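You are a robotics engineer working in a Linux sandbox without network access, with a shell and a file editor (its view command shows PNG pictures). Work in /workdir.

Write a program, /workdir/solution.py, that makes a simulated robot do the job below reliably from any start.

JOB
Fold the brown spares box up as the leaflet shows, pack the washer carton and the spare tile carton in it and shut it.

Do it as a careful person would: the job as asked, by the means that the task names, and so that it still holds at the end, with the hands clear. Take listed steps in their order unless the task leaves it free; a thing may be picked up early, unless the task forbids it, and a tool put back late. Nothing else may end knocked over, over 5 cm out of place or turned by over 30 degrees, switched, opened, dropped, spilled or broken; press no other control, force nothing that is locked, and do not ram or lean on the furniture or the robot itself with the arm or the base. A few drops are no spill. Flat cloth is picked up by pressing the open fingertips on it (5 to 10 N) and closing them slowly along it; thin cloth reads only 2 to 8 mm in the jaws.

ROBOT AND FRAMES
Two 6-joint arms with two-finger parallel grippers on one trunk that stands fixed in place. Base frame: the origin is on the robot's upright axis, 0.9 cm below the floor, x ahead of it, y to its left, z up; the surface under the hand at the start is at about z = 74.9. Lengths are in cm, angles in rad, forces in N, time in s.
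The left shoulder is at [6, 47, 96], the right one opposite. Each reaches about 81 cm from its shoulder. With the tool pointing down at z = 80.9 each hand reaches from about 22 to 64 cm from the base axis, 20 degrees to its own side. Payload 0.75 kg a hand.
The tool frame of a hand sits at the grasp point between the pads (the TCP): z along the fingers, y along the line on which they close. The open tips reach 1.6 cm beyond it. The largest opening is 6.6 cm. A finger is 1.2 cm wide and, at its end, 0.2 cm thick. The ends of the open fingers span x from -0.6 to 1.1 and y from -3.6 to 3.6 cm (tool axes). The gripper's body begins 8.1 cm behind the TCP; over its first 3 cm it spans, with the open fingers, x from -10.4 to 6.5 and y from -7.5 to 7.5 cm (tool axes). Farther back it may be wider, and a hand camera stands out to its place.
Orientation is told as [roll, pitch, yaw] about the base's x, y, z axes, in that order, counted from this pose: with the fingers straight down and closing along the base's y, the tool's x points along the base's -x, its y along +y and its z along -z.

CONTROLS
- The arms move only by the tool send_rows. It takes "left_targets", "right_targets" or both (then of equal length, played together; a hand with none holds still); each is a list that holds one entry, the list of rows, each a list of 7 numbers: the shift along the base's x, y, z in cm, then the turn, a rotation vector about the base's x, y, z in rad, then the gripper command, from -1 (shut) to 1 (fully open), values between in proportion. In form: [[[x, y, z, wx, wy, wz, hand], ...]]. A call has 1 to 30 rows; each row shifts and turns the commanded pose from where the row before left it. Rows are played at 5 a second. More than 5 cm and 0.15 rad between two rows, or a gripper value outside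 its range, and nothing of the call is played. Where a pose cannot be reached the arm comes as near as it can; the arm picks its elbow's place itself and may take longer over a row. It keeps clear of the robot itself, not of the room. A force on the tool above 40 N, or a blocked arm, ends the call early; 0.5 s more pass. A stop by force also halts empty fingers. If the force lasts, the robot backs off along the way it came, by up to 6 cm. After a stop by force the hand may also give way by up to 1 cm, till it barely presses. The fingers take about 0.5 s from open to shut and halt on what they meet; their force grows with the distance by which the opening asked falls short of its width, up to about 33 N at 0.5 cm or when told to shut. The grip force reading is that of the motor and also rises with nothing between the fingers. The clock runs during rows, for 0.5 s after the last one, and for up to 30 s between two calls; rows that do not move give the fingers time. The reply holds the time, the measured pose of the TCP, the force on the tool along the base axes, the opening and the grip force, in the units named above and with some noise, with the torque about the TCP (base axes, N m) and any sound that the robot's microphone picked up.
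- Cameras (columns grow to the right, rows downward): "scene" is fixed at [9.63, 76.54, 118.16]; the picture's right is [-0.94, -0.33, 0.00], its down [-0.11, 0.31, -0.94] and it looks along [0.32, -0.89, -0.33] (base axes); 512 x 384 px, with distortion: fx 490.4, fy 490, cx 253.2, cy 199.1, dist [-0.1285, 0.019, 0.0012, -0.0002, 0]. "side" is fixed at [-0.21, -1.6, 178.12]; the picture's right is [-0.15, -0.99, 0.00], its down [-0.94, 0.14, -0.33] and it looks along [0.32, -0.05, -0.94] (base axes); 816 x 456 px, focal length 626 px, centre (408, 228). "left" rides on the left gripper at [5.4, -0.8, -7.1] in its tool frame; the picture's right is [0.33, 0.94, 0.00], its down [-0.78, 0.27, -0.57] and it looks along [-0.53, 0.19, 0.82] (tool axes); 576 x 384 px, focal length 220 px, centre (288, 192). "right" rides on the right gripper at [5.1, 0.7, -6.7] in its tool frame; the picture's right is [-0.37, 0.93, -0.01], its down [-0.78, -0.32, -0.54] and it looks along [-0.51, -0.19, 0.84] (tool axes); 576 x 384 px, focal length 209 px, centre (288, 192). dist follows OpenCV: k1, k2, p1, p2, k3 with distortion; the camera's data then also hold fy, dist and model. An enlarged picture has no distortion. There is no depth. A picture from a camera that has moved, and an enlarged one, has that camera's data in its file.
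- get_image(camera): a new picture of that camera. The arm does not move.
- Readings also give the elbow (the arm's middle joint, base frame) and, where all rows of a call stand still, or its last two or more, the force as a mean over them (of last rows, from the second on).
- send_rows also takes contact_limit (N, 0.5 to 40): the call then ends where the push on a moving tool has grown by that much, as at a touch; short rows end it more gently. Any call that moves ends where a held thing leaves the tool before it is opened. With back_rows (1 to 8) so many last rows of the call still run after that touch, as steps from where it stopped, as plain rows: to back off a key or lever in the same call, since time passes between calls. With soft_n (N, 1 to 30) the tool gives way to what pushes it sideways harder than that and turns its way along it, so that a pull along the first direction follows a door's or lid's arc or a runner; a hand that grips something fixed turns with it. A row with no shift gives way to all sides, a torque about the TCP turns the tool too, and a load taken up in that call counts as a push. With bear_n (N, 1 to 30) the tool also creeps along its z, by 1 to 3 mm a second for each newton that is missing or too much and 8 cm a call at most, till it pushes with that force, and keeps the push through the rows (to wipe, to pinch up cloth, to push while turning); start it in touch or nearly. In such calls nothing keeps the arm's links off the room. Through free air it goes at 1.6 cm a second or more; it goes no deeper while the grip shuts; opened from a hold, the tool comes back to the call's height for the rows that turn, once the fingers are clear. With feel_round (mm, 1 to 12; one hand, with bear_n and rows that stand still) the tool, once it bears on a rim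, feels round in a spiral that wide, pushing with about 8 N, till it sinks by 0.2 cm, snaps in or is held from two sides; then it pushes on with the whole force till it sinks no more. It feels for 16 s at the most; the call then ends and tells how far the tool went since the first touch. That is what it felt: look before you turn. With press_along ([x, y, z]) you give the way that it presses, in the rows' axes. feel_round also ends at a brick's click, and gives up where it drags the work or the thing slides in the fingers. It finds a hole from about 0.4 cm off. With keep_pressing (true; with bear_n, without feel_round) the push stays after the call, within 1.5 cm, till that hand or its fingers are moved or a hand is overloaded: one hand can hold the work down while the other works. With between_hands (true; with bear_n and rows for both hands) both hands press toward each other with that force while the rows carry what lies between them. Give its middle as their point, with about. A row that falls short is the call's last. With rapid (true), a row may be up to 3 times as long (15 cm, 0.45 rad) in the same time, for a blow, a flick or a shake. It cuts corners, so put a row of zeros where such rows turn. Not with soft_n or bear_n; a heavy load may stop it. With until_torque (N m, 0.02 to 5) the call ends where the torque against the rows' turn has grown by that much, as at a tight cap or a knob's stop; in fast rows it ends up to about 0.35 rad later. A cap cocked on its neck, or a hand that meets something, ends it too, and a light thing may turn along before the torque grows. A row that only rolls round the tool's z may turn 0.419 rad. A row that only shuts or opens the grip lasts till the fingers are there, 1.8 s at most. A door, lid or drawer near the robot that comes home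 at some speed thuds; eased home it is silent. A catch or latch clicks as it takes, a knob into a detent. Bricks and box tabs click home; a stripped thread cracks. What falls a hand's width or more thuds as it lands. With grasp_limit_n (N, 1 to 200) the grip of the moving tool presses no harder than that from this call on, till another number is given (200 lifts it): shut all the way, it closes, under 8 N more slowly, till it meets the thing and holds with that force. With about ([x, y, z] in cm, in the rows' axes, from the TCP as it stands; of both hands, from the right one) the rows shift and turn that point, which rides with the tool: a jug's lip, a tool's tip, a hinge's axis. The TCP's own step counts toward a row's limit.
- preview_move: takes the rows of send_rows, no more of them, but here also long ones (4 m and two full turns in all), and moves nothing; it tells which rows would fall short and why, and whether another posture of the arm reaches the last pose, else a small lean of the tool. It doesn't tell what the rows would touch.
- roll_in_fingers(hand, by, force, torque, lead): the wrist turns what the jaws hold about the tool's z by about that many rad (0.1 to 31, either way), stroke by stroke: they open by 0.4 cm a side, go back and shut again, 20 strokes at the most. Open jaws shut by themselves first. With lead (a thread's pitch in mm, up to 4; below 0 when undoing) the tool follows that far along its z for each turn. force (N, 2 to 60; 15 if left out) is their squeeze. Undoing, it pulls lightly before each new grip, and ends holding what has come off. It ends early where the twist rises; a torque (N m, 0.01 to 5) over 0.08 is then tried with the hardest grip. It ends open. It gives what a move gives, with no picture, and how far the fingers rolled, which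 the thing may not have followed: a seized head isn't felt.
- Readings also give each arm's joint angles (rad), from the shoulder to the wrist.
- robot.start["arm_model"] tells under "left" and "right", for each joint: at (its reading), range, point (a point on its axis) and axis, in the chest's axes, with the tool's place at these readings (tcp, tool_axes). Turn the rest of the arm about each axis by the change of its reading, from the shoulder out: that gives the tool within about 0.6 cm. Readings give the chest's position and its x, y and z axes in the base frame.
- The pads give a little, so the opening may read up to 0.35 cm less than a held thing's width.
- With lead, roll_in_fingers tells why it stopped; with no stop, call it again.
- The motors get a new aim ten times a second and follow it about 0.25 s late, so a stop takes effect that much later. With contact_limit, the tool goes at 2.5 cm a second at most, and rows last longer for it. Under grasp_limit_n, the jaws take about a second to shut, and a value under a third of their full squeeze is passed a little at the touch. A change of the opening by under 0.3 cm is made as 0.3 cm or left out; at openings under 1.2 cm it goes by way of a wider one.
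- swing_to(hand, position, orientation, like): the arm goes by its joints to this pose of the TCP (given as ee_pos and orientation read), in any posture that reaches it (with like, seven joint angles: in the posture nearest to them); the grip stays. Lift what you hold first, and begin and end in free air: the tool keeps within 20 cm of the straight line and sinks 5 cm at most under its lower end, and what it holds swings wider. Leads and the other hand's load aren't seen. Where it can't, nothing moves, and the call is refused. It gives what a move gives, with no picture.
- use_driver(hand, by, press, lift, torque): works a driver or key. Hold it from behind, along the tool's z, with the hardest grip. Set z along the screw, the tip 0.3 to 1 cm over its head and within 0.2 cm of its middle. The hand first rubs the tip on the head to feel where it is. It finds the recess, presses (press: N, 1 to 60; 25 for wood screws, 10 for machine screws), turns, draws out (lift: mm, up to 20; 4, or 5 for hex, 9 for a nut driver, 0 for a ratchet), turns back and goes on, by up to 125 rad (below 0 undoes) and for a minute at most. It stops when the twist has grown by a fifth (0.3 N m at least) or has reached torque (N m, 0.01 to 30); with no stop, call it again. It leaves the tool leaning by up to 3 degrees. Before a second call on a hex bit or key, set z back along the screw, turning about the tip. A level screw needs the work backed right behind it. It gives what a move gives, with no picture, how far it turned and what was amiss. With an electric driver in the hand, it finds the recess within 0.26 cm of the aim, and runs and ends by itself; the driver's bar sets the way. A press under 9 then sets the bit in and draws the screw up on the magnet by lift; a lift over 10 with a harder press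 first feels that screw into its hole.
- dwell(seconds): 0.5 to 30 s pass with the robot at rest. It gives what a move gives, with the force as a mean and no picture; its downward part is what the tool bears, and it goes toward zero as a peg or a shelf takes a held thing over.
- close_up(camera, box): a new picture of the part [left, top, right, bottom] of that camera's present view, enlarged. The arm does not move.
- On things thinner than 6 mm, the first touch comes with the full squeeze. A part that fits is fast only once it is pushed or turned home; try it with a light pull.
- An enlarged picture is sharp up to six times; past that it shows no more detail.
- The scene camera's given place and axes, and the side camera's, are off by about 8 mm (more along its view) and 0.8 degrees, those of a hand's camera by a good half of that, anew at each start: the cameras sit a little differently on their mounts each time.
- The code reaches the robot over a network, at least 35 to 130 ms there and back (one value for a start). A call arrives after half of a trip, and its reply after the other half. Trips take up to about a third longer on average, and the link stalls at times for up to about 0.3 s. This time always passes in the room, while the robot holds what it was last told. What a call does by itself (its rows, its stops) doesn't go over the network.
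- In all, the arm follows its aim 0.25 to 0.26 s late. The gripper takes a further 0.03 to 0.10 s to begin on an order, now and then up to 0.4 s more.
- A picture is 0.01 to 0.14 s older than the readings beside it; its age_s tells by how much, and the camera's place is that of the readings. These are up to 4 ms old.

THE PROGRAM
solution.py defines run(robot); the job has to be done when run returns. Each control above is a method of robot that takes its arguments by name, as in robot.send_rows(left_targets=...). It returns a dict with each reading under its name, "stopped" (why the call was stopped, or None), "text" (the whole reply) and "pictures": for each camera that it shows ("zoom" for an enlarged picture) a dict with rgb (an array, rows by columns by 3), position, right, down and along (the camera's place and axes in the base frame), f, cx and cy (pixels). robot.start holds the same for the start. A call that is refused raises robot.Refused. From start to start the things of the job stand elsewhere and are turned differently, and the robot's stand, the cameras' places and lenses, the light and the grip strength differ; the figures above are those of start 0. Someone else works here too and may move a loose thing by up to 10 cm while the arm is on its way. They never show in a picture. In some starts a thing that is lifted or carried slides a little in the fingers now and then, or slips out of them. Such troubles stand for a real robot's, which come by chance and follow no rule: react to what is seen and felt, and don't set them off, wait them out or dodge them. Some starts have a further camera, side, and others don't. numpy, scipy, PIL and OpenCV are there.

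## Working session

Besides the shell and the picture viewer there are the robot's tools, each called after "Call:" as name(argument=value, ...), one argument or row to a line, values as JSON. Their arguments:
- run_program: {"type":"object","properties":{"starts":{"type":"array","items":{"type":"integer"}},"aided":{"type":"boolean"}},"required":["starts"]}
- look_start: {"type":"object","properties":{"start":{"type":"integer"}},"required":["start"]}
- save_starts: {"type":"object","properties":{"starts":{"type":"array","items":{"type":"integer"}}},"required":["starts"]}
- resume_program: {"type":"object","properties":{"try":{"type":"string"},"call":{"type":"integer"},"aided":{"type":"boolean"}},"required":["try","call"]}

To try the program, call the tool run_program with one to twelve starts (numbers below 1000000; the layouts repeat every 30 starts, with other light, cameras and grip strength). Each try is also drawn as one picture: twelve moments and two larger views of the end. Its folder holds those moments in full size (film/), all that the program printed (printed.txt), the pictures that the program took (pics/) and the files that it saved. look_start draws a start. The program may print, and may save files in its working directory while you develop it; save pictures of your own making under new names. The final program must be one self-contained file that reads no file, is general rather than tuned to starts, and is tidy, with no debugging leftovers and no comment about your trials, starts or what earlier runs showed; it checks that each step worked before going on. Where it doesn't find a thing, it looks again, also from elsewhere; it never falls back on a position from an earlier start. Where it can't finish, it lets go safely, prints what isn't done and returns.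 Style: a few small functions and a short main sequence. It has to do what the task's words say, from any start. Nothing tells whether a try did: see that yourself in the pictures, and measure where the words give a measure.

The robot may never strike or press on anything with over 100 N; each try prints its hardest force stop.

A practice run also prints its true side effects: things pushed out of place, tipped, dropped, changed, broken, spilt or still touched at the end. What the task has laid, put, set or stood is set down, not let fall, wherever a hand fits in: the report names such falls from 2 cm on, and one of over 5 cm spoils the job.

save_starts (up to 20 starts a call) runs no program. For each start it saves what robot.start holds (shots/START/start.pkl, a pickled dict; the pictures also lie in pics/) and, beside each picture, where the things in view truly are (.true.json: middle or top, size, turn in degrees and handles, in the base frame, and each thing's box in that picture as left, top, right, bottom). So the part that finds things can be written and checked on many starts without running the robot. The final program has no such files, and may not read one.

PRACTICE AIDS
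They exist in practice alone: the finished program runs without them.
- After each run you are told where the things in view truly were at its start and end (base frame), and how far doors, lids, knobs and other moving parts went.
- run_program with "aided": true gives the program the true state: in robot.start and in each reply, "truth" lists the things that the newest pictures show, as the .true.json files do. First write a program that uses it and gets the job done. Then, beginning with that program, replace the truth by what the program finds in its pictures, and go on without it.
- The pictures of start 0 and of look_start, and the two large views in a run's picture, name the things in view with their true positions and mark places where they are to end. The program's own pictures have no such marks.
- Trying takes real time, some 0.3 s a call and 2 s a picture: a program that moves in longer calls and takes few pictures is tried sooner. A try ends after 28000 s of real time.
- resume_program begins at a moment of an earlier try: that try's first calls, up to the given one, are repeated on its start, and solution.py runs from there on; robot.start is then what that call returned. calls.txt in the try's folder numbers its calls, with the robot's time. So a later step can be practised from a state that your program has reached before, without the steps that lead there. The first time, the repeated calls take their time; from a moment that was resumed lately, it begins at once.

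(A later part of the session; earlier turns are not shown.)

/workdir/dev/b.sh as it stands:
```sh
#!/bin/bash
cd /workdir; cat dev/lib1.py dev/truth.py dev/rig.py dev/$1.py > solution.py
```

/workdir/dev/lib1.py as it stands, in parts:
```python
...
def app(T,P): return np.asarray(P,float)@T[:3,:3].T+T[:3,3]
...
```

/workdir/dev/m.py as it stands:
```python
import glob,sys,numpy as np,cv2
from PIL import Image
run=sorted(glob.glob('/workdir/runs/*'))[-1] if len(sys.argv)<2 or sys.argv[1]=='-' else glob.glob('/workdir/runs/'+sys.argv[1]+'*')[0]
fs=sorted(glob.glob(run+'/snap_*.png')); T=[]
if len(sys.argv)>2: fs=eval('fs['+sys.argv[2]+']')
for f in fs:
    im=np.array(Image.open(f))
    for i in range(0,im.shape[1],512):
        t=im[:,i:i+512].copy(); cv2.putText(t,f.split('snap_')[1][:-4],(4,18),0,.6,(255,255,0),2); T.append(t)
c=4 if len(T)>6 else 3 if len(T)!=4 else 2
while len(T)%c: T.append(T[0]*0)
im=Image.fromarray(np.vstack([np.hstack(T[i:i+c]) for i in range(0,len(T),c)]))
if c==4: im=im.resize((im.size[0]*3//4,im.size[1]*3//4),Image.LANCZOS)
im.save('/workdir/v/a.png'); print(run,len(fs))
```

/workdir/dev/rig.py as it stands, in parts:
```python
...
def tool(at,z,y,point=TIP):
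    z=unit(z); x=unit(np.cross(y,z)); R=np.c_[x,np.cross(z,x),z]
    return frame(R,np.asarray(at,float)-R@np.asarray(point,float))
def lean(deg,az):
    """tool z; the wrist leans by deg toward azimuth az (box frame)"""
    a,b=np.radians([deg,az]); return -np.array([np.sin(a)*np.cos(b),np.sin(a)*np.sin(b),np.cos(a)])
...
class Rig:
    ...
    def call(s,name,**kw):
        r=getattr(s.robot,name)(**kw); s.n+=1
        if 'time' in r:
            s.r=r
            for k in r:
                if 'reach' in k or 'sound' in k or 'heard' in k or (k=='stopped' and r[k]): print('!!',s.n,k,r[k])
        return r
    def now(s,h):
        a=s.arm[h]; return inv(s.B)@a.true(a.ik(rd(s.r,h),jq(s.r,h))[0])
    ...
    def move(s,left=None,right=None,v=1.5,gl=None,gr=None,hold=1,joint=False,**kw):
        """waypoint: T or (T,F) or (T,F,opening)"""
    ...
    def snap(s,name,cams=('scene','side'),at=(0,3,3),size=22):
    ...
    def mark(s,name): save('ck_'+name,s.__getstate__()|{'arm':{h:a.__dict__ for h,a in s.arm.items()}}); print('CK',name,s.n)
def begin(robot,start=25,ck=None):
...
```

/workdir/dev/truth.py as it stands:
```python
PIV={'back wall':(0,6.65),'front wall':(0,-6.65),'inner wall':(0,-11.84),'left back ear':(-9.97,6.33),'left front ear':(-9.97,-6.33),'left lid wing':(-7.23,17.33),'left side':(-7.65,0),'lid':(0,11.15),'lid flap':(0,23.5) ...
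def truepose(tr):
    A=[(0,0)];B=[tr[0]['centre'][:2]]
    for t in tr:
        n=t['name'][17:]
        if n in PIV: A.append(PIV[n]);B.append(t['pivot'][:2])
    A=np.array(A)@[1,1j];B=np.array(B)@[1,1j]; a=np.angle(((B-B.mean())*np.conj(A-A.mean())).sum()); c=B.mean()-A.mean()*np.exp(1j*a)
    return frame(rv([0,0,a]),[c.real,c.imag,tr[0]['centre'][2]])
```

Call:
run_program(
  starts=[25],
  aided=true,
)

```text
start 25: the program ran to its end; ended at 75 s after 26 calls; force stops 0; side effects: spares box is still touched; picture: runs/013_start25/film.png
truly, at the start (base frame, cm): brown spares box middle [33.1, -1.1, 73.2], turned -98.0 degrees; washer carton middle [30.9, 19.5, 74.0], turned 36.0 degrees; brown spares box inside top [33.2, -1.1, 73.3], turned -98.0 degrees; spare tile carton middle [42.1, 13.7, 74.0], turned 139.0 degrees; brown spares box right side middle [31.6, -10.9, 73.2], turned to -0.0 degrees (shut 90.0, open 0.0); brown spares box back wall middle [41.9, -2.4, 73.2], turned to -0.0 degrees (shut 90.0, open 0.0); brown spares box right back ear middle [40.4, -12.1, 73.2], turned to 0.0 degrees (shut 90.0, open 0.0); brown spares box front wall middle [24.2, 0.3, 73.2], turned to -0.0 degrees (shut 90.0, open 0.0); brown spares box right front ear middle [22.5, -9.5, 73.2], turned to -0.0 degrees (shut 90.0, open 0.0); brown spares box wall top middle [21.7, 0.6, 73.2], turned to -0.0 degrees (shut 90.0, open 0.0); brown spares box left side middle [34.5, 8.8, 73.2], turned to -0.0 degrees (shut 90.0, open 0.0); brown spares box left back ear middle [43.3, 7.4, 73.2], turned to 0.0 degrees (shut 90.0, open 0.0); brown spares box lid middle [50.2, -3.6, 73.2], turned to -0.0 degrees (shut 90.0, open 0.0); brown spares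 box right lid wing middle [49.2, -12.4, 73.2], turned to 0.0 degrees (shut 90.0, open 0.0); brown spares box inner wall middle [19.2, 1.0, 73.2], turned to 0.0 degrees (shut 90.0, open 0.0); leaflet middle [62.8, 29.7, 86.3], turned -92.0 degrees
truly, at the end (base frame, cm): brown spares box middle [33.0, -1.3, 73.2], turned -98.0 degrees; washer carton middle [30.9, 19.5, 74.0], turned 36.0 degrees; brown spares box inside top [33.1, -1.3, 73.3], turned -98.0 degrees; spare tile carton middle [42.1, 13.7, 74.0], turned 139.0 degrees; brown spares box left side middle [34.4, 8.5, 73.2], turned to 0.0 degrees (shut 90.0, open 0.0); brown spares box right side middle [31.6, -11.1, 73.2], turned to 0.0 degrees (shut 90.0, open 0.0); brown spares box left front ear middle [25.3, 9.8, 73.2], turned to 0.0 degrees (shut 90.0, open 0.0); brown spares box front wall middle [24.1, 0.0, 73.2], turned to 0.0 degrees (shut 90.0, open 0.0); brown spares box right front ear middle [22.5, -9.8, 73.2], turned to 0.0 degrees (shut 90.0, open 0.0); brown spares box back wall middle [41.8, -2.5, 73.2], turned to 0.0 degrees (shut 90.0, open 0.0); brown spares box wall top middle [21.6, 0.4, 73.2], turned to -0.0 degrees (shut 90.0, open 0.0); brown spares box left back ear middle [43.2, 7.3, 73.2], turned to 0.0 degrees (shut 90.0, open 0.0); brown spares box right back ear middle [40.3, -12.3, 73.2], turned to 0.0 degrees (shut 90.0, open 0.0); brown spares box inner wall middle [19.1, 0.7, 73.2], turned to -0.0 degrees (shut 90.0, open 0.0); brown spares box lid middle [50.1, -3.7, 73.2], turned to -0.0 degrees (shut 90.0, open 0.0); brown spares box right lid wing middle [49.1, -12.6, 73.2], turned to 0.0 degrees (shut 90.0, open 0.0)
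truly, parts that move: brown spares box right side turns from 90 (shut) to 0 (open) degrees: -0 at the start, -0 to -0 on the way, 0 at the end; brown spares box back wall turns from 90 (shut) to 0 (open) degrees: -0 at the start, -0 to -0 on the way, 0 at the end; brown spares box right back ear turns from 90 (shut) to 0 (open) degrees: 0 at the start, 0 to 0 on the way, 0 at the end; brown spares box front wall turns from 90 (shut) to 0 (open) degrees: -0 at the start, -0 to -0 on the way, 0 at the end; brown spares box right front ear turns from 90 (shut) to 0 (open) degrees: -0 at the start, -0 to -0 on the way, 0 at the end; brown spares box wall top turns from 90 (shut) to 0 (open) degrees: -0 at the start, -0 to -0 on the way, -0 at the end; brown spares box left side turns from 90 (shut) to 0 (open) degrees: -0 at the start, -0 to 7.3 on the way, 0 at the end; brown spares box left back ear turns from 90 (shut) to 0 (open) degrees: 0 at the start, 0 to 0 on the way, 0 at the end
4 down [-12.57  -2.08   0.13] [-1.5  -0.83  0.4 ] t=12.4 box[0.04 0.02 0.15] -98.0 0 LS=0.0
[3.1, 6.6, 11.1]
CK down 4
5 push [-11.92  -2.25   0.2 ] [-9.07 -1.54  3.3 ] t=13.6 box[ 0.16 -0.06  0.15] -98.0 0 LS=-0.0
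6 a5 [-11.9   -2.28   0.44] [-3.06  4.3  -2.2 ] t=14.7 box[ 0.25 -0.05  0.15] -98.0 0 LS=2.9
7 a10 [-11.83  -2.28   0.82] [-2.    4.66 -4.7 ] t=15.9 box[ 0.25 -0.05  0.15] -98.0 0 LS=7.3
8 a15 [-10.93  -3.     1.48] [ 2.56  2.5  -2.2 ] t=17.1 box[ 0.25 -0.05  0.15] -98.0 0 LS=-0.0
9 a20 [-10.76  -3.1    1.78] [ 2.76  2.53 -1.9 ] t=18.2 box[ 0.25 -0.05  0.15] -98.0 0 LS=-0.0
10 a30 [-10.55  -3.3    2.31] [ 1.79  2.28 -3.1 ] t=19.6 box[ 0.25 -0.05  0.15] -98.0 0 LS=-0.0
11 a40 [-10.45  -3.37   2.76] [ 2.78  1.72 -2.5 ] t=21.0 box[ 0.25 -0.05  0.15] -98.0 0 LS=-0.0
14 free [-13.1   -2.05   0.4 ] [-1.6  -2.16  1.6 ] t=23.3 box[ 0.25 -0.05  0.15] -98.0 0 LS=-0.0
15 under [-11.51  -2.08   0.41] [-0.57 -1.6   2.2 ] t=24.4 box[ 0.25 -0.05  0.15] -98.0 0 LS=-0.0
16 a60 [-9.5  -2.24  3.31] [ 2.67  3.12 -2.1 ] t=27.4 box[ 0.25 -0.05  0.15] -98.0 0 LS=0.0
17 back t=29.2 box[ 0.25 -0.05  0.15] -98.0 0 LS=0.0
18 dwell t=39.8 box[ 0.25 -0.05  0.15] -98.0 0 LS=0.0
19 a90 [-7.86 -2.28  3.79] [-1.49 -1.53  1.5 ] t=43.5 box[ 0.25 -0.05  0.15] -98.0 0 LS=0.0
20 back t=45.9 box[ 0.25 -0.05  0.15] -98.0 0 LS=0.0
21 dwell t=56.5 box[ 0.25 -0.05  0.15] -98.0 0 LS=0.0
22 a120 [-5.88 -2.02  3.54] [-1.94 -2.61  2.  ] t=61.5 box[ 0.25 -0.05  0.15] -98.0 0 LS=0.0
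23 back t=64.4 box[ 0.25 -0.05  0.15] -98.0 0 LS=0.0
24 dwell t=75.0 box[ 0.25 -0.05  0.15] -98.0 0 LS=0.0
```

```bash
cd /workdir; python3 dev/m.py
```

```text
/workdir/runs/013_start25 2
```

View /workdir/v/a.png

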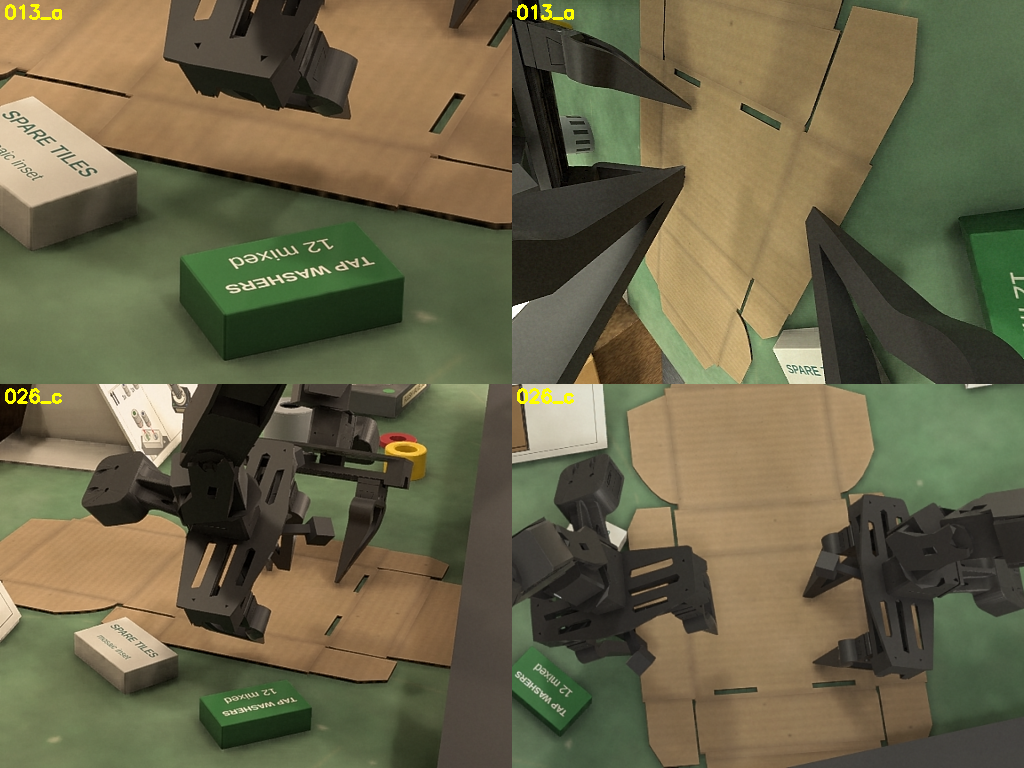

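```bash
cd /workdir; cat > dev/e5.py <<'E'
def run(robot):
    g=begin(robot)
    L=lambda x,z,t=8,y=-2: tool([x,y,z],lean(t,180),-X,[.25,3.35,1.6])
    R=lambda x,z: tool([x,-1,z],lean(30,0),Y)
    def rep(tag):
        g.rep(tag+f" {app(g.now('left'),[.25,3.35,1.6])} {g.B[:3,:3].T@g.r['left_ft_force']}",'left side',hands=())
    g.move(L(-13.5,6),R(4,6),joint=True,gl=6.6,gr=6)
    g.move(L(-13.,1),R(4,1.2)); g.move([L(-12.5,0),(L(-12.5,0),-3*Z)],[R(4,.55),(R(4,.55),-22*Z)],v=.3); rep('down'); print(g.r['right_ft_force'])
    g.mark('down')
    def arc(a,r,f,d=0):
        c,s=np.cos(np.radians(a)),np.sin(np.radians(a))
        return L(-7.65-r*c-.15*s,r*s,8+a*.3),f*np.array([c,0,-s])-d*Z
    g.move(arc(0,4.5,15,2),v=.3); rep('push')
    for a in(20,40): g.move([arc(b,4.5,14) for b in(a-15,a-10,a-5,a)],v=.3); rep(f'a{a}')
    g.snap('a',('scene','left'),at=(-12,0,1),size=10)
    g.move([arc(40,4.5,0),arc(40,5.5,0),arc(2,5.5,0)]); rep('free')
    g.move(arc(2,4,0)); rep('under')
    for a in(60,90,120):
        g.move([arc(b,3.7,0) for b in range(20,a+1,5)],v=.5); rep(f'a{a}')
        g.move([arc(b,3.7,0) for b in range(a,15,-10)],v=.8); g.rep(f'back','left side',hands=())
        g.call('dwell',seconds=10); g.rep('dwell','left side',hands=())
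    g.snap('c')
E
dev/b.sh e5
```

```text
(no output)
```

Call:
run_program(
  starts=[25],
  aided=true,
)

```text
start 25: the program ran to its end; ended at 74 s after 22 calls; force stops 0; side effects: spares box is still touched; picture: runs/014_start25/film.png
truly, at the start (base frame, cm): brown spares box middle [33.1, -1.1, 73.2], turned -98.0 degrees; washer carton middle [30.9, 19.5, 74.0], turned 36.0 degrees; brown spares box inside top [33.2, -1.1, 73.3], turned -98.0 degrees; spare tile carton middle [42.1, 13.7, 74.0], turned 139.0 degrees; brown spares box right side middle [31.6, -10.9, 73.2], turned to -0.0 degrees (shut 90.0, open 0.0); brown spares box back wall middle [41.9, -2.4, 73.2], turned to -0.0 degrees (shut 90.0, open 0.0); brown spares box right back ear middle [40.4, -12.1, 73.2], turned to 0.0 degrees (shut 90.0, open 0.0); brown spares box front wall middle [24.2, 0.3, 73.2], turned to -0.0 degrees (shut 90.0, open 0.0); brown spares box right front ear middle [22.5, -9.5, 73.2], turned to -0.0 degrees (shut 90.0, open 0.0); brown spares box wall top middle [21.7, 0.6, 73.2], turned to -0.0 degrees (shut 90.0, open 0.0); brown spares box left side middle [34.5, 8.8, 73.2], turned to -0.0 degrees (shut 90.0, open 0.0); brown spares box left back ear middle [43.3, 7.4, 73.2], turned to 0.0 degrees (shut 90.0, open 0.0); brown spares box lid middle [50.2, -3.6, 73.2], turned to -0.0 degrees (shut 90.0, open 0.0); brown spares box right lid wing middle [49.2, -12.4, 73.2], turned to 0.0 degrees (shut 90.0, open 0.0); brown spares box inner wall middle [19.2, 1.0, 73.2], turned to 0.0 degrees (shut 90.0, open 0.0); leaflet middle [62.8, 29.7, 86.3], turned -92.0 degrees
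truly, at the end (base frame, cm): brown spares box middle [32.9, -1.5, 73.2], turned -98.0 degrees; washer carton middle [30.9, 19.5, 74.0], turned 36.0 degrees; brown spares box inside top [33.1, -1.5, 73.3], turned -98.0 degrees; spare tile carton middle [42.1, 13.7, 74.0], turned 139.0 degrees; brown spares box left side middle [34.3, 8.3, 73.2], turned to 0.0 degrees (shut 90.0, open 0.0); brown spares box right side middle [31.5, -11.3, 73.2], turned to 0.0 degrees (shut 90.0, open 0.0); brown spares box left front ear middle [25.2, 9.6, 73.2], turned to 0.0 degrees (shut 90.0, open 0.0); brown spares box front wall middle [24.1, -0.2, 73.2], turned to 0.0 degrees (shut 90.0, open 0.0); brown spares box right front ear middle [22.4, -10.0, 73.2], turned to 0.0 degrees (shut 90.0, open 0.0); brown spares box left back ear middle [43.1, 7.0, 73.2], turned to 0.0 degrees (shut 90.0, open 0.0); brown spares box right back ear middle [40.3, -12.5, 73.2], turned to 0.0 degrees (shut 90.0, open 0.0); brown spares box back wall middle [41.7, -2.8, 73.2], turned to 0.0 degrees (shut 90.0, open 0.0); brown spares box wall top middle [21.5, 0.2, 73.2], turned to -0.0 degrees (shut 90.0, open 0.0); brown spares box inner wall middle [19.0, 0.5, 73.2], turned to -0.0 degrees (shut 90.0, open 0.0); brown spares box right lid wing middle [49.0, -12.8, 73.2], turned to 0.0 degrees (shut 90.0, open 0.0); brown spares box lid middle [50.0, -4.0, 73.2], turned to -0.0 degrees (shut 90.0, open 0.0)
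truly, parts that move: brown spares box right side turns from 90 (shut) to 0 (open) degrees: -0 at the start, -0 to -0 on the way, 0 at the end; brown spares box back wall turns from 90 (shut) to 0 (open) degrees: -0 at the start, -0 to -0 on the way, 0 at the end; brown spares box right back ear turns from 90 (shut) to 0 (open) degrees: 0 at the start, 0 to 0 on the way, 0 at the end; brown spares box front wall turns from 90 (shut) to 0 (open) degrees: -0 at the start, -0 to -0 on the way, 0 at the end; brown spares box right front ear turns from 90 (shut) to 0 (open) degrees: -0 at the start, -0 to -0 on the way, 0 at the end; brown spares box wall top turns from 90 (shut) to 0 (open) degrees: -0 at the start, -0 to -0 on the way, -0 at the end; brown spares box left side turns from 90 (shut) to 0 (open) degrees: -0 at the start, -0 to 14.3 on the way, 0 at the end; brown spares box left back ear turns from 90 (shut) to 0 (open) degrees: 0 at the start, 0 to 0 on the way, 0 at the end
4 down [-12.53  -2.08  -0.05] [-2.33  0.06  1.6 ] t=13.2 box[ 0.16 -0.06  0.15] -99.0 0 LS=0.0
[3.0, 8.2, 17.0]
CK down 4
5 push [-11.79  -2.44  -0.02] [-15.59  -1.19   1.5 ] t=14.8 box[ 0.37 -0.13  0.15] -98.0 0 LS=0.4
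6 a20 [-11.61  -2.52   1.07] [-4.92  6.65 -3.3 ] t=17.1 box[ 0.47 -0.12  0.15] -98.0 0 LS=14.3
7 a40 [-9.67 -4.02  2.42] [ 3.76  3.28 -1.9 ] t=19.5 box[ 0.47 -0.12  0.15] -98.0 0 LS=0.2
10 free [-13.26  -1.9    0.25] [-2.9  -2.25  0.6 ] t=22.1 box[ 0.47 -0.12  0.15] -98.0 0 LS=0.2
11 under [-11.77  -2.03   0.26] [-2.79 -2.33  1.1 ] t=23.0 box[ 0.47 -0.12  0.15] -98.0 0 LS=0.2
12 a60 [-9.7  -2.21  3.13] [ 3.11  2.88 -2.5 ] t=26.0 box[ 0.47 -0.12  0.15] -98.0 0 LS=-0.0
13 back t=27.8 box[ 0.47 -0.12  0.15] -98.0 0 LS=-0.0
14 dwell t=38.3 box[ 0.47 -0.12  0.15] -98.0 0 LS=0.0
15 a90 [-7.86 -2.07  3.81] [ 1.49 -0.49  1.3 ] t=42.1 box[ 0.47 -0.12  0.15] -98.0 0 LS=0.0
16 back t=44.5 box[ 0.47 -0.12  0.15] -98.0 0 LS=0.0
17 dwell t=55.0 box[ 0.47 -0.12  0.15] -98.0 0 LS=0.0
18 a120 [-5.97 -2.18  3.16] [0.85 0.43 2.3 ] t=60.0 box[ 0.47 -0.12  0.15] -98.0 0 LS=0.0
19 back t=63.0 box[ 0.47 -0.12  0.15] -98.0 0 LS=0.0
20 dwell t=73.6 box[ 0.47 -0.12  0.15] -98.0 0 LS=0.0
```

```bash
cd /workdir && ls dev runs v && cat dev/lib1.py dev/truth.py dev/rig.py dev/e5.py dev/b.sh dev/m.py
```

```text
dev:
b.sh
cal.pkl
calib.pkl
e1.py
e2.py
e3.py
e4.py
e5.py
e6.py
flatfit.py
geo.py
kin.py
lib0.py
lib1.py
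m.py
plot.py
rig.py
summ.py
t1.py
t2.py
t3.py
t4.py
t5.py
t6.py
t7.py
t8.py
truth.py

runs:
003_start5
005_start3
006_start17
006_start4
007_start17
008_start17
009_start25
009_start55
009_start8
010_start25
011_start25
012_start25
013_start25
014_start25

v:
006_start17.png
006_start4.png
a.png
leaf.png
rect.png
side0.png
side1.png
side2.png
import numpy as np, cv2, pickle, time
from scipy.spatial.transform import Rotation as Rot
from PIL import Image
np.set_printoptions(suppress=True,precision=2,linewidth=200)
DOWN=np.diag([-1.,1,-1]); HANDS=('left','right'); JOINTS=[0,1,3,4,5,6]
def rv(v): return cv2.Rodrigues(np.asarray(v,float))[0]
def rpy(o): return Rot.from_euler('xyz',o).as_matrix()@DOWN
def logr(R): return Rot.from_matrix(R).as_rotvec()
def unit(v): v=np.asarray(v,float); return v/np.linalg.norm(v)
def frame(R=np.eye(3),p=(0,0,0)):
    T=np.eye(4); T[:3,:3]=R; T[:3,3]=p; return T
inv=np.linalg.inv
def app(T,P): return np.asarray(P,float)@T[:3,:3].T+T[:3,3]
def diff(A,B): return np.r_[A[:3,3]-B[:3,3],logr(A[:3,:3]@B[:3,:3].T)]
def rd(r,h): return frame(rpy(r[h+'_orientation']),r[h+'_ee_pos'])
def jq(r,h): return np.array(r[h+'_joint angles'])[JOINTS]
def save(name,o): pickle.dump(o,open(name+'.pkl','wb'))
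def hinge(pt,ax,a):
    R=rv(np.asarray(ax)*a); return frame(R,pt-R@pt)
FRICTION=np.array([4.5,11,8,2,1.5,5])*1e-3
class Kin:
    def __init__(s,m,chest):
        s.at=np.array(m['at'])[JOINTS]; s.rng=np.array(m['range'])[JOINTS]
        s.pt=np.array(m['point'])[JOINTS]+chest; s.ax=np.array([unit(m['axis'][k]) for k in JOINTS])
        s.T0=frame(Rot.from_matrix(np.array(m['tool_axes']).T).as_matrix(),np.array(m['tcp'])+chest)
    def chain(s,q):
        T=np.eye(4); P=np.zeros((6,3)); A=np.zeros((6,3))
        for i in range(6):
            P[i]=T[:3,:3]@s.pt[i]+T[:3,3]; A[i]=T[:3,:3]@s.ax[i]; T=T@hinge(s.pt[i],s.ax[i],q[i]-s.at[i])
        T=T@s.T0
        return T,np.vstack([np.cross(A,T[:3,3]-P).T,A.T]),P,A
    def fk(s,q): return s.chain(q)[0]
    def ik(s,T,q):
        q=np.array(q,float); W=np.array([1,1,1,20,20,20.])
        for i in range(50):
            T1,J,_,_=s.chain(q); e=diff(T,T1)*W
            if np.abs(e).max()<2e-3: break
            J=J*W[:,None]; d=np.linalg.solve(J.T@J+.3*np.eye(6),J.T@e)
            q=np.clip(q+d*min(1,.4/np.abs(d).max()),s.rng[:,0]+.03,s.rng[:,1]-.03)
        return q,np.abs(e).max()
    def gravity(s,q):
        T,J,P,A=s.chain(q); tau=np.zeros(6)
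        for pt,n,m in((P[2],2,.82),(P[4],3,.8),(T[:3,3],6,.38)): tau[:n]+=m*.098*np.cross(A,pt-P)[:n,2]
        return tau
    def sag(s,q): return s.gravity(q)/np.array([43,265,227,78,37,10.4])/1.6
PIV={'back wall':(0,6.65),'front wall':(0,-6.65),'inner wall':(0,-11.84),'left back ear':(-9.97,6.33),'left front ear':(-9.97,-6.33),'left lid wing':(-7.23,17.33),'left side':(-7.65,0),'lid':(0,11.15),'lid flap':(0,23.5),'right back ear':(9.97,6.33),'right front ear':(9.97,-6.33),'right lid wing':(7.23,17.33),'right side':(7.65,0),'wall top':(0,-11.16)}
def truepose(tr):
    A=[(0,0)];B=[tr[0]['centre'][:2]]
    for t in tr:
        n=t['name'][17:]
        if n in PIV: A.append(PIV[n]);B.append(t['pivot'][:2])
    A=np.array(A)@[1,1j];B=np.array(B)@[1,1j]; a=np.angle(((B-B.mean())*np.conj(A-A.mean())).sum()); c=B.mean()-A.mean()*np.exp(1j*a)
    return frame(rv([0,0,a]),[c.real,c.imag,tr[0]['centre'][2]])
TIP=np.array([.25,0,1.6])
def tool(at,z,y,point=TIP):
    z=unit(z); x=unit(np.cross(y,z)); R=np.c_[x,np.cross(z,x),z]
    return frame(R,np.asarray(at,float)-R@np.asarray(point,float))
def lean(deg,az):
    """tool z; the wrist leans by deg toward azimuth az (box frame)"""
    a,b=np.radians([deg,az]); return -np.array([np.sin(a)*np.cos(b),np.sin(a)*np.sin(b),np.cos(a)])
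def blend(A,B,a):
    R=rv(a*logr(B[:3,:3]@A[:3,:3].T))@A[:3,:3]
    return frame(R,(1-a)*app(A,TIP)+a*app(B,TIP)-R@TIP)
class Arm(Kin):
    def __init__(s,S,h):
        super().__init__(S['arm_model'][h],np.array([0,0,96.])); s.h=h
        s.q=s.ik(rd(S,h),jq(S,h))[0]; s.lag=np.zeros(6); s.aim=s.fk(s.q+s.sag(s.q)); s.x=np.zeros(15); s.trim=np.array([0,0,.23]); s.grip=1.; s.bend=np.zeros(6); s.F=np.zeros(3)
    def true(s,q): return frame(p=s.x[:3])@s.fk(q+s.x[3:9])
    def solve(s,T,q):
        q,e=s.ik(frame(p=-s.x[:3])@T,q+s.x[3:9]); return q-s.x[3:9],e
    def row(s,q,grip,F):
        bend=s.chain(q)[1][:3].T@F/100/np.array([67,290,190,65,110,15])
        s.lag=np.clip(s.lag+4*(q-s.q)+bend-s.bend,-FRICTION,FRICTION); s.q=q; s.grip=grip; s.bend=bend; s.F=F
        T=frame(p=s.trim)@s.fk(q+s.sag(q)+s.lag+bend); d=diff(T,s.aim); s.aim=T
        return [*map(float,d),float(grip)]
class Rig:
    def __init__(s,robot):
        s.robot=robot; s.r=robot.start; s.arm={h:Arm(s.r,h) for h in HANDS}; s.n=0; s.B=np.eye(4); s.log=[]
    def __getstate__(s): return {k:v for k,v in s.__dict__.items() if k!='robot'}
    def call(s,name,**kw):
        r=getattr(s.robot,name)(**kw); s.n+=1
        if 'time' in r:
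            s.r=r
            for k in r:
                if 'reach' in k or 'sound' in k or 'heard' in k or (k=='stopped' and r[k]): print('!!',s.n,k,r[k])
        return r
    def now(s,h):
        a=s.arm[h]; return inv(s.B)@a.true(a.ik(rd(s.r,h),jq(s.r,h))[0])
    def plan(s,h): return inv(s.B)@s.arm[h].true(s.arm[h].q)
    def send(s,Q,**kw):
        n=len(next(iter(Q.values())))
        for i in range(0,n,30):
            r=s.call('send_rows',**{h+'_targets':[[s.arm[h].row(*q) for q in Q[h][i:i+30]]] for h in Q},**kw)
            if r['stopped']:
                for h in Q:
                    a=s.arm[h]; a.aim=rd(r,h); a.q=a.ik(a.aim,jq(r,h))[0]; a.F=np.zeros(3); a.bend=np.zeros(6); a.lag=np.zeros(6); a.aim=frame(p=a.trim)@a.fk(a.q+a.sag(a.q))
                return
    def move(s,left=None,right=None,v=1.5,gl=None,gr=None,hold=1,joint=False,**kw):
        """waypoint: T or (T,F) or (T,F,opening)"""
        W={h:w if isinstance(w,list) else [w] for h,w in zip(HANDS,(left,right)) if w is not None}
        m=max([len(w) for w in W.values()]+[1]); Rb=s.B[:3,:3]
        for h,x in zip(HANDS,(gl,gr)):
            a=s.arm[h]
            if x is not None and h not in W: W[h]=[(s.plan(h),Rb.T@a.F)]
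            if h not in W: continue
            g=a.grip if x is None else x/3.3-1; o=[(s.plan(h),a.F,g)]
            for w in W[h]+[W[h][-1]]*(m-len(W[h])):
                if isinstance(w,np.ndarray): w=(w,np.zeros(3))
                o.append((w[0],Rb@w[1],w[2]/3.3-1 if len(w)>2 else o[-1][2]))
            W[h]=o
        Q={h:[(s.arm[h].q,)] for h in W}
        for k in range(m):
            if joint:
                E={h:s.posture(h,W[h][k+1][0],Q[h][-1][0]) for h in W}; n=int(max(np.abs(E[h]-Q[h][-1][0])@[2,2,1.5,1,1,1] for h in W)/.12)+2
                for h in W: Q[h]+=[(q,W[h][k+1][2],np.zeros(3)) for q in np.linspace(Q[h][-1][0],E[h],n+1)[1:]]
                continue
            n=int(max(max(np.linalg.norm(d[:3])/v,np.linalg.norm(d[3:])/.09,np.linalg.norm(f)/5) for d,f in[(diff(W[h][k+1][0],W[h][k][0]),W[h][k+1][1]-W[h][k][1]) for h in W]))+1
            for h in W:
                (A,Fa,ga),(B,Fb,gb)=W[h][k:k+2]
                for a in np.arange(1,n+1)/n:
                    q,e=s.arm[h].solve(s.B@blend(A,B,a),Q[h][-1][0])
                    if e>.05 or np.abs(q-Q[h][-1][0]).max()>.5: print('IK',h,round(e,2),q)
                    Q[h].append((q,ga+(gb-ga)*a,Fa+(Fb-Fa)*a))
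        s.send({h:Q[h][1:]+[Q[h][-1]]*hold for h in Q},**kw)
    def posture(s,h,T,q0):
        a=s.arm[h]; best=None
        for q4 in(0,-1.5,1.5):
            for q6 in(-2,0,2):
                q,e=a.solve(s.B@T,np.array([.9,.4,1.8,q4,.8,q6])); c=e*100+np.abs(q-q0).sum()*.01+10*(q[4]<0)
                if best is None or c<best[0]: best=(c,q,e)
        if best[2]>.05: print('NO POSTURE',h,best)
        return best[1]
    def settle(s,*hands,tol=.1):
        for i in range(3):
            E={h:s.B[:3,:3]@(app(s.plan(h),TIP)-app(s.now(h),TIP)) for h in hands}; E={h:e for h,e in E.items() if np.linalg.norm(e)>tol}
            if not E: return
            for h,e in E.items(): s.arm[h].trim=s.arm[h].trim+e*.8
            s.move(**{h:s.plan(h) for h in E},hold=0)
    def rep(s,tag,*names,hands=HANDS):
        tr={t['name'][17:]:t for t in s.r['truth'] if t['name'].startswith('brown')}; b=tr.get('')
        o=f"{s.n} {tag} t={s.r['time']}"
        if b: o+=f" box{app(inv(s.B),b['centre'])} {b['yaw']} {b['tilt']}"
        o+=' '+' '.join(f"{''.join(w[0] for w in n.split()).upper()}={tr[n]['now'] if n in tr else '?'}" for n in names)
        for h in hands: o+=f" | {h[0]} {app(s.now(h),TIP)} e{app(s.now(h),TIP)-app(s.plan(h),TIP)}"
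        print(o)
    def snap(s,name,cams=('scene','side'),at=(0,3,3),size=22):
        ims=[]
        for cam in cams:
            if cam in HANDS: im=s.call('get_image',camera=cam)['pictures'][cam]['rgb']
            else:
                c=s.cams[cam]; d=app(s.B,at)-c['position']; z=d@c['along']; u=c['cx']+c['f']*(d@c['right'])/z; v=c['cy']+c['f']*(d@c['down'])/z; w=size*c['f']/z
                im=s.call('close_up',camera=cam,box=[u-w,v-w*.75,u+w,v+w*.75])['pictures']['zoom']['rgb']
                if cam=='side': im=im[:,104:712]
            ims.append(cv2.resize(im,(512,384),interpolation=cv2.INTER_AREA))
        Image.fromarray(np.hstack(ims)).save(f'snap_{s.n:03d}_{name}.png')
    def mark(s,name): save('ck_'+name,s.__getstate__()|{'arm':{h:a.__dict__ for h,a in s.arm.items()}}); print('CK',name,s.n)
def begin(robot,start=25,ck=None):
    g=Rig.__new__(Rig)
    if ck:
        g.__dict__=pickle.load(open('/workdir/runs/'+ck+'.pkl','rb')); g.robot=robot
        for h in HANDS: a=Arm.__new__(Arm); a.__dict__=g.arm[h]; g.arm[h]=a
        return g
    g=Rig(robot); cal=pickle.load(open('/workdir/dev/cal.pkl','rb')); g.B=truepose(robot.start['truth']); g.B[2,3]-=.15
    g.cams={k:{a:b for a,b in v.items() if a!='rgb'} for k,v in robot.start['pictures'].items()}
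    for h in HANDS:
        a=g.arm[h]; x=cal[start,h][0]; a.x=x[:15].copy(); a.x[3:9]+=x[15]*a.sag(np.array([.9,.6,1.4,0,1.1,0]))
    return g
X,Y,Z=np.eye(3)
def run(robot):
    g=begin(robot)
    L=lambda x,z,t=8,y=-2: tool([x,y,z],lean(t,180),-X,[.25,3.35,1.6])
    R=lambda x,z: tool([x,-1,z],lean(30,0),Y)
    def rep(tag):
        g.rep(tag+f" {app(g.now('left'),[.25,3.35,1.6])} {g.B[:3,:3].T@g.r['left_ft_force']}",'left side',hands=())
    g.move(L(-13.5,6),R(4,6),joint=True,gl=6.6,gr=6)
    g.move(L(-13.,1),R(4,1.2)); g.move([L(-12.5,0),(L(-12.5,0),-3*Z)],[R(4,.55),(R(4,.55),-22*Z)],v=.3); rep('down'); print(g.r['right_ft_force'])
    g.mark('down')
    def arc(a,r,f,d=0):
        c,s=np.cos(np.radians(a)),np.sin(np.radians(a))
        return L(-7.65-r*c-.15*s,r*s,8+a*.3),f*np.array([c,0,-s])-d*Z
    g.move(arc(0,4.5,15,2),v=.3); rep('push')
    for a in(20,40): g.move([arc(b,4.5,14) for b in(a-15,a-10,a-5,a)],v=.3); rep(f'a{a}')
    g.snap('a',('scene','left'),at=(-12,0,1),size=10)
    g.move([arc(40,4.5,0),arc(40,5.5,0),arc(2,5.5,0)]); rep('free')
    g.move(arc(2,4,0)); rep('under')
    for a in(60,90,120):
        g.move([arc(b,3.7,0) for b in range(20,a+1,5)],v=.5); rep(f'a{a}')
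        g.move([arc(b,3.7,0) for b in range(a,15,-10)],v=.8); g.rep(f'back','left side',hands=())
        g.call('dwell',seconds=10); g.rep('dwell','left side',hands=())
    g.snap('c')
#!/bin/bash
cd /workdir; cat dev/lib1.py dev/truth.py dev/rig.py dev/$1.py > solution.py
import glob,sys,numpy as np,cv2
from PIL import Image
run=sorted(glob.glob('/workdir/runs/*'))[-1] if len(sys.argv)<2 or sys.argv[1]=='-' else glob.glob('/workdir/runs/'+sys.argv[1]+'*')[0]
fs=sorted(glob.glob(run+'/snap_*.png')); T=[]
if len(sys.argv)>2: fs=eval('fs['+sys.argv[2]+']')
for f in fs:
    im=np.array(Image.open(f))
    for i in range(0,im.shape[1],512):
        t=im[:,i:i+512].copy(); cv2.putText(t,f.split('snap_')[1][:-4],(4,18),0,.6,(255,255,0),2); T.append(t)
c=4 if len(T)>6 else 3 if len(T)!=4 else 2
while len(T)%c: T.append(T[0]*0)
im=Image.fromarray(np.vstack([np.hstack(T[i:i+c]) for i in range(0,len(T),c)]))
if c==4: im=im.resize((im.size[0]*3//4,im.size[1]*3//4),Image.LANCZOS)
im.save('/workdir/v/a.png'); print(run,len(fs))
```

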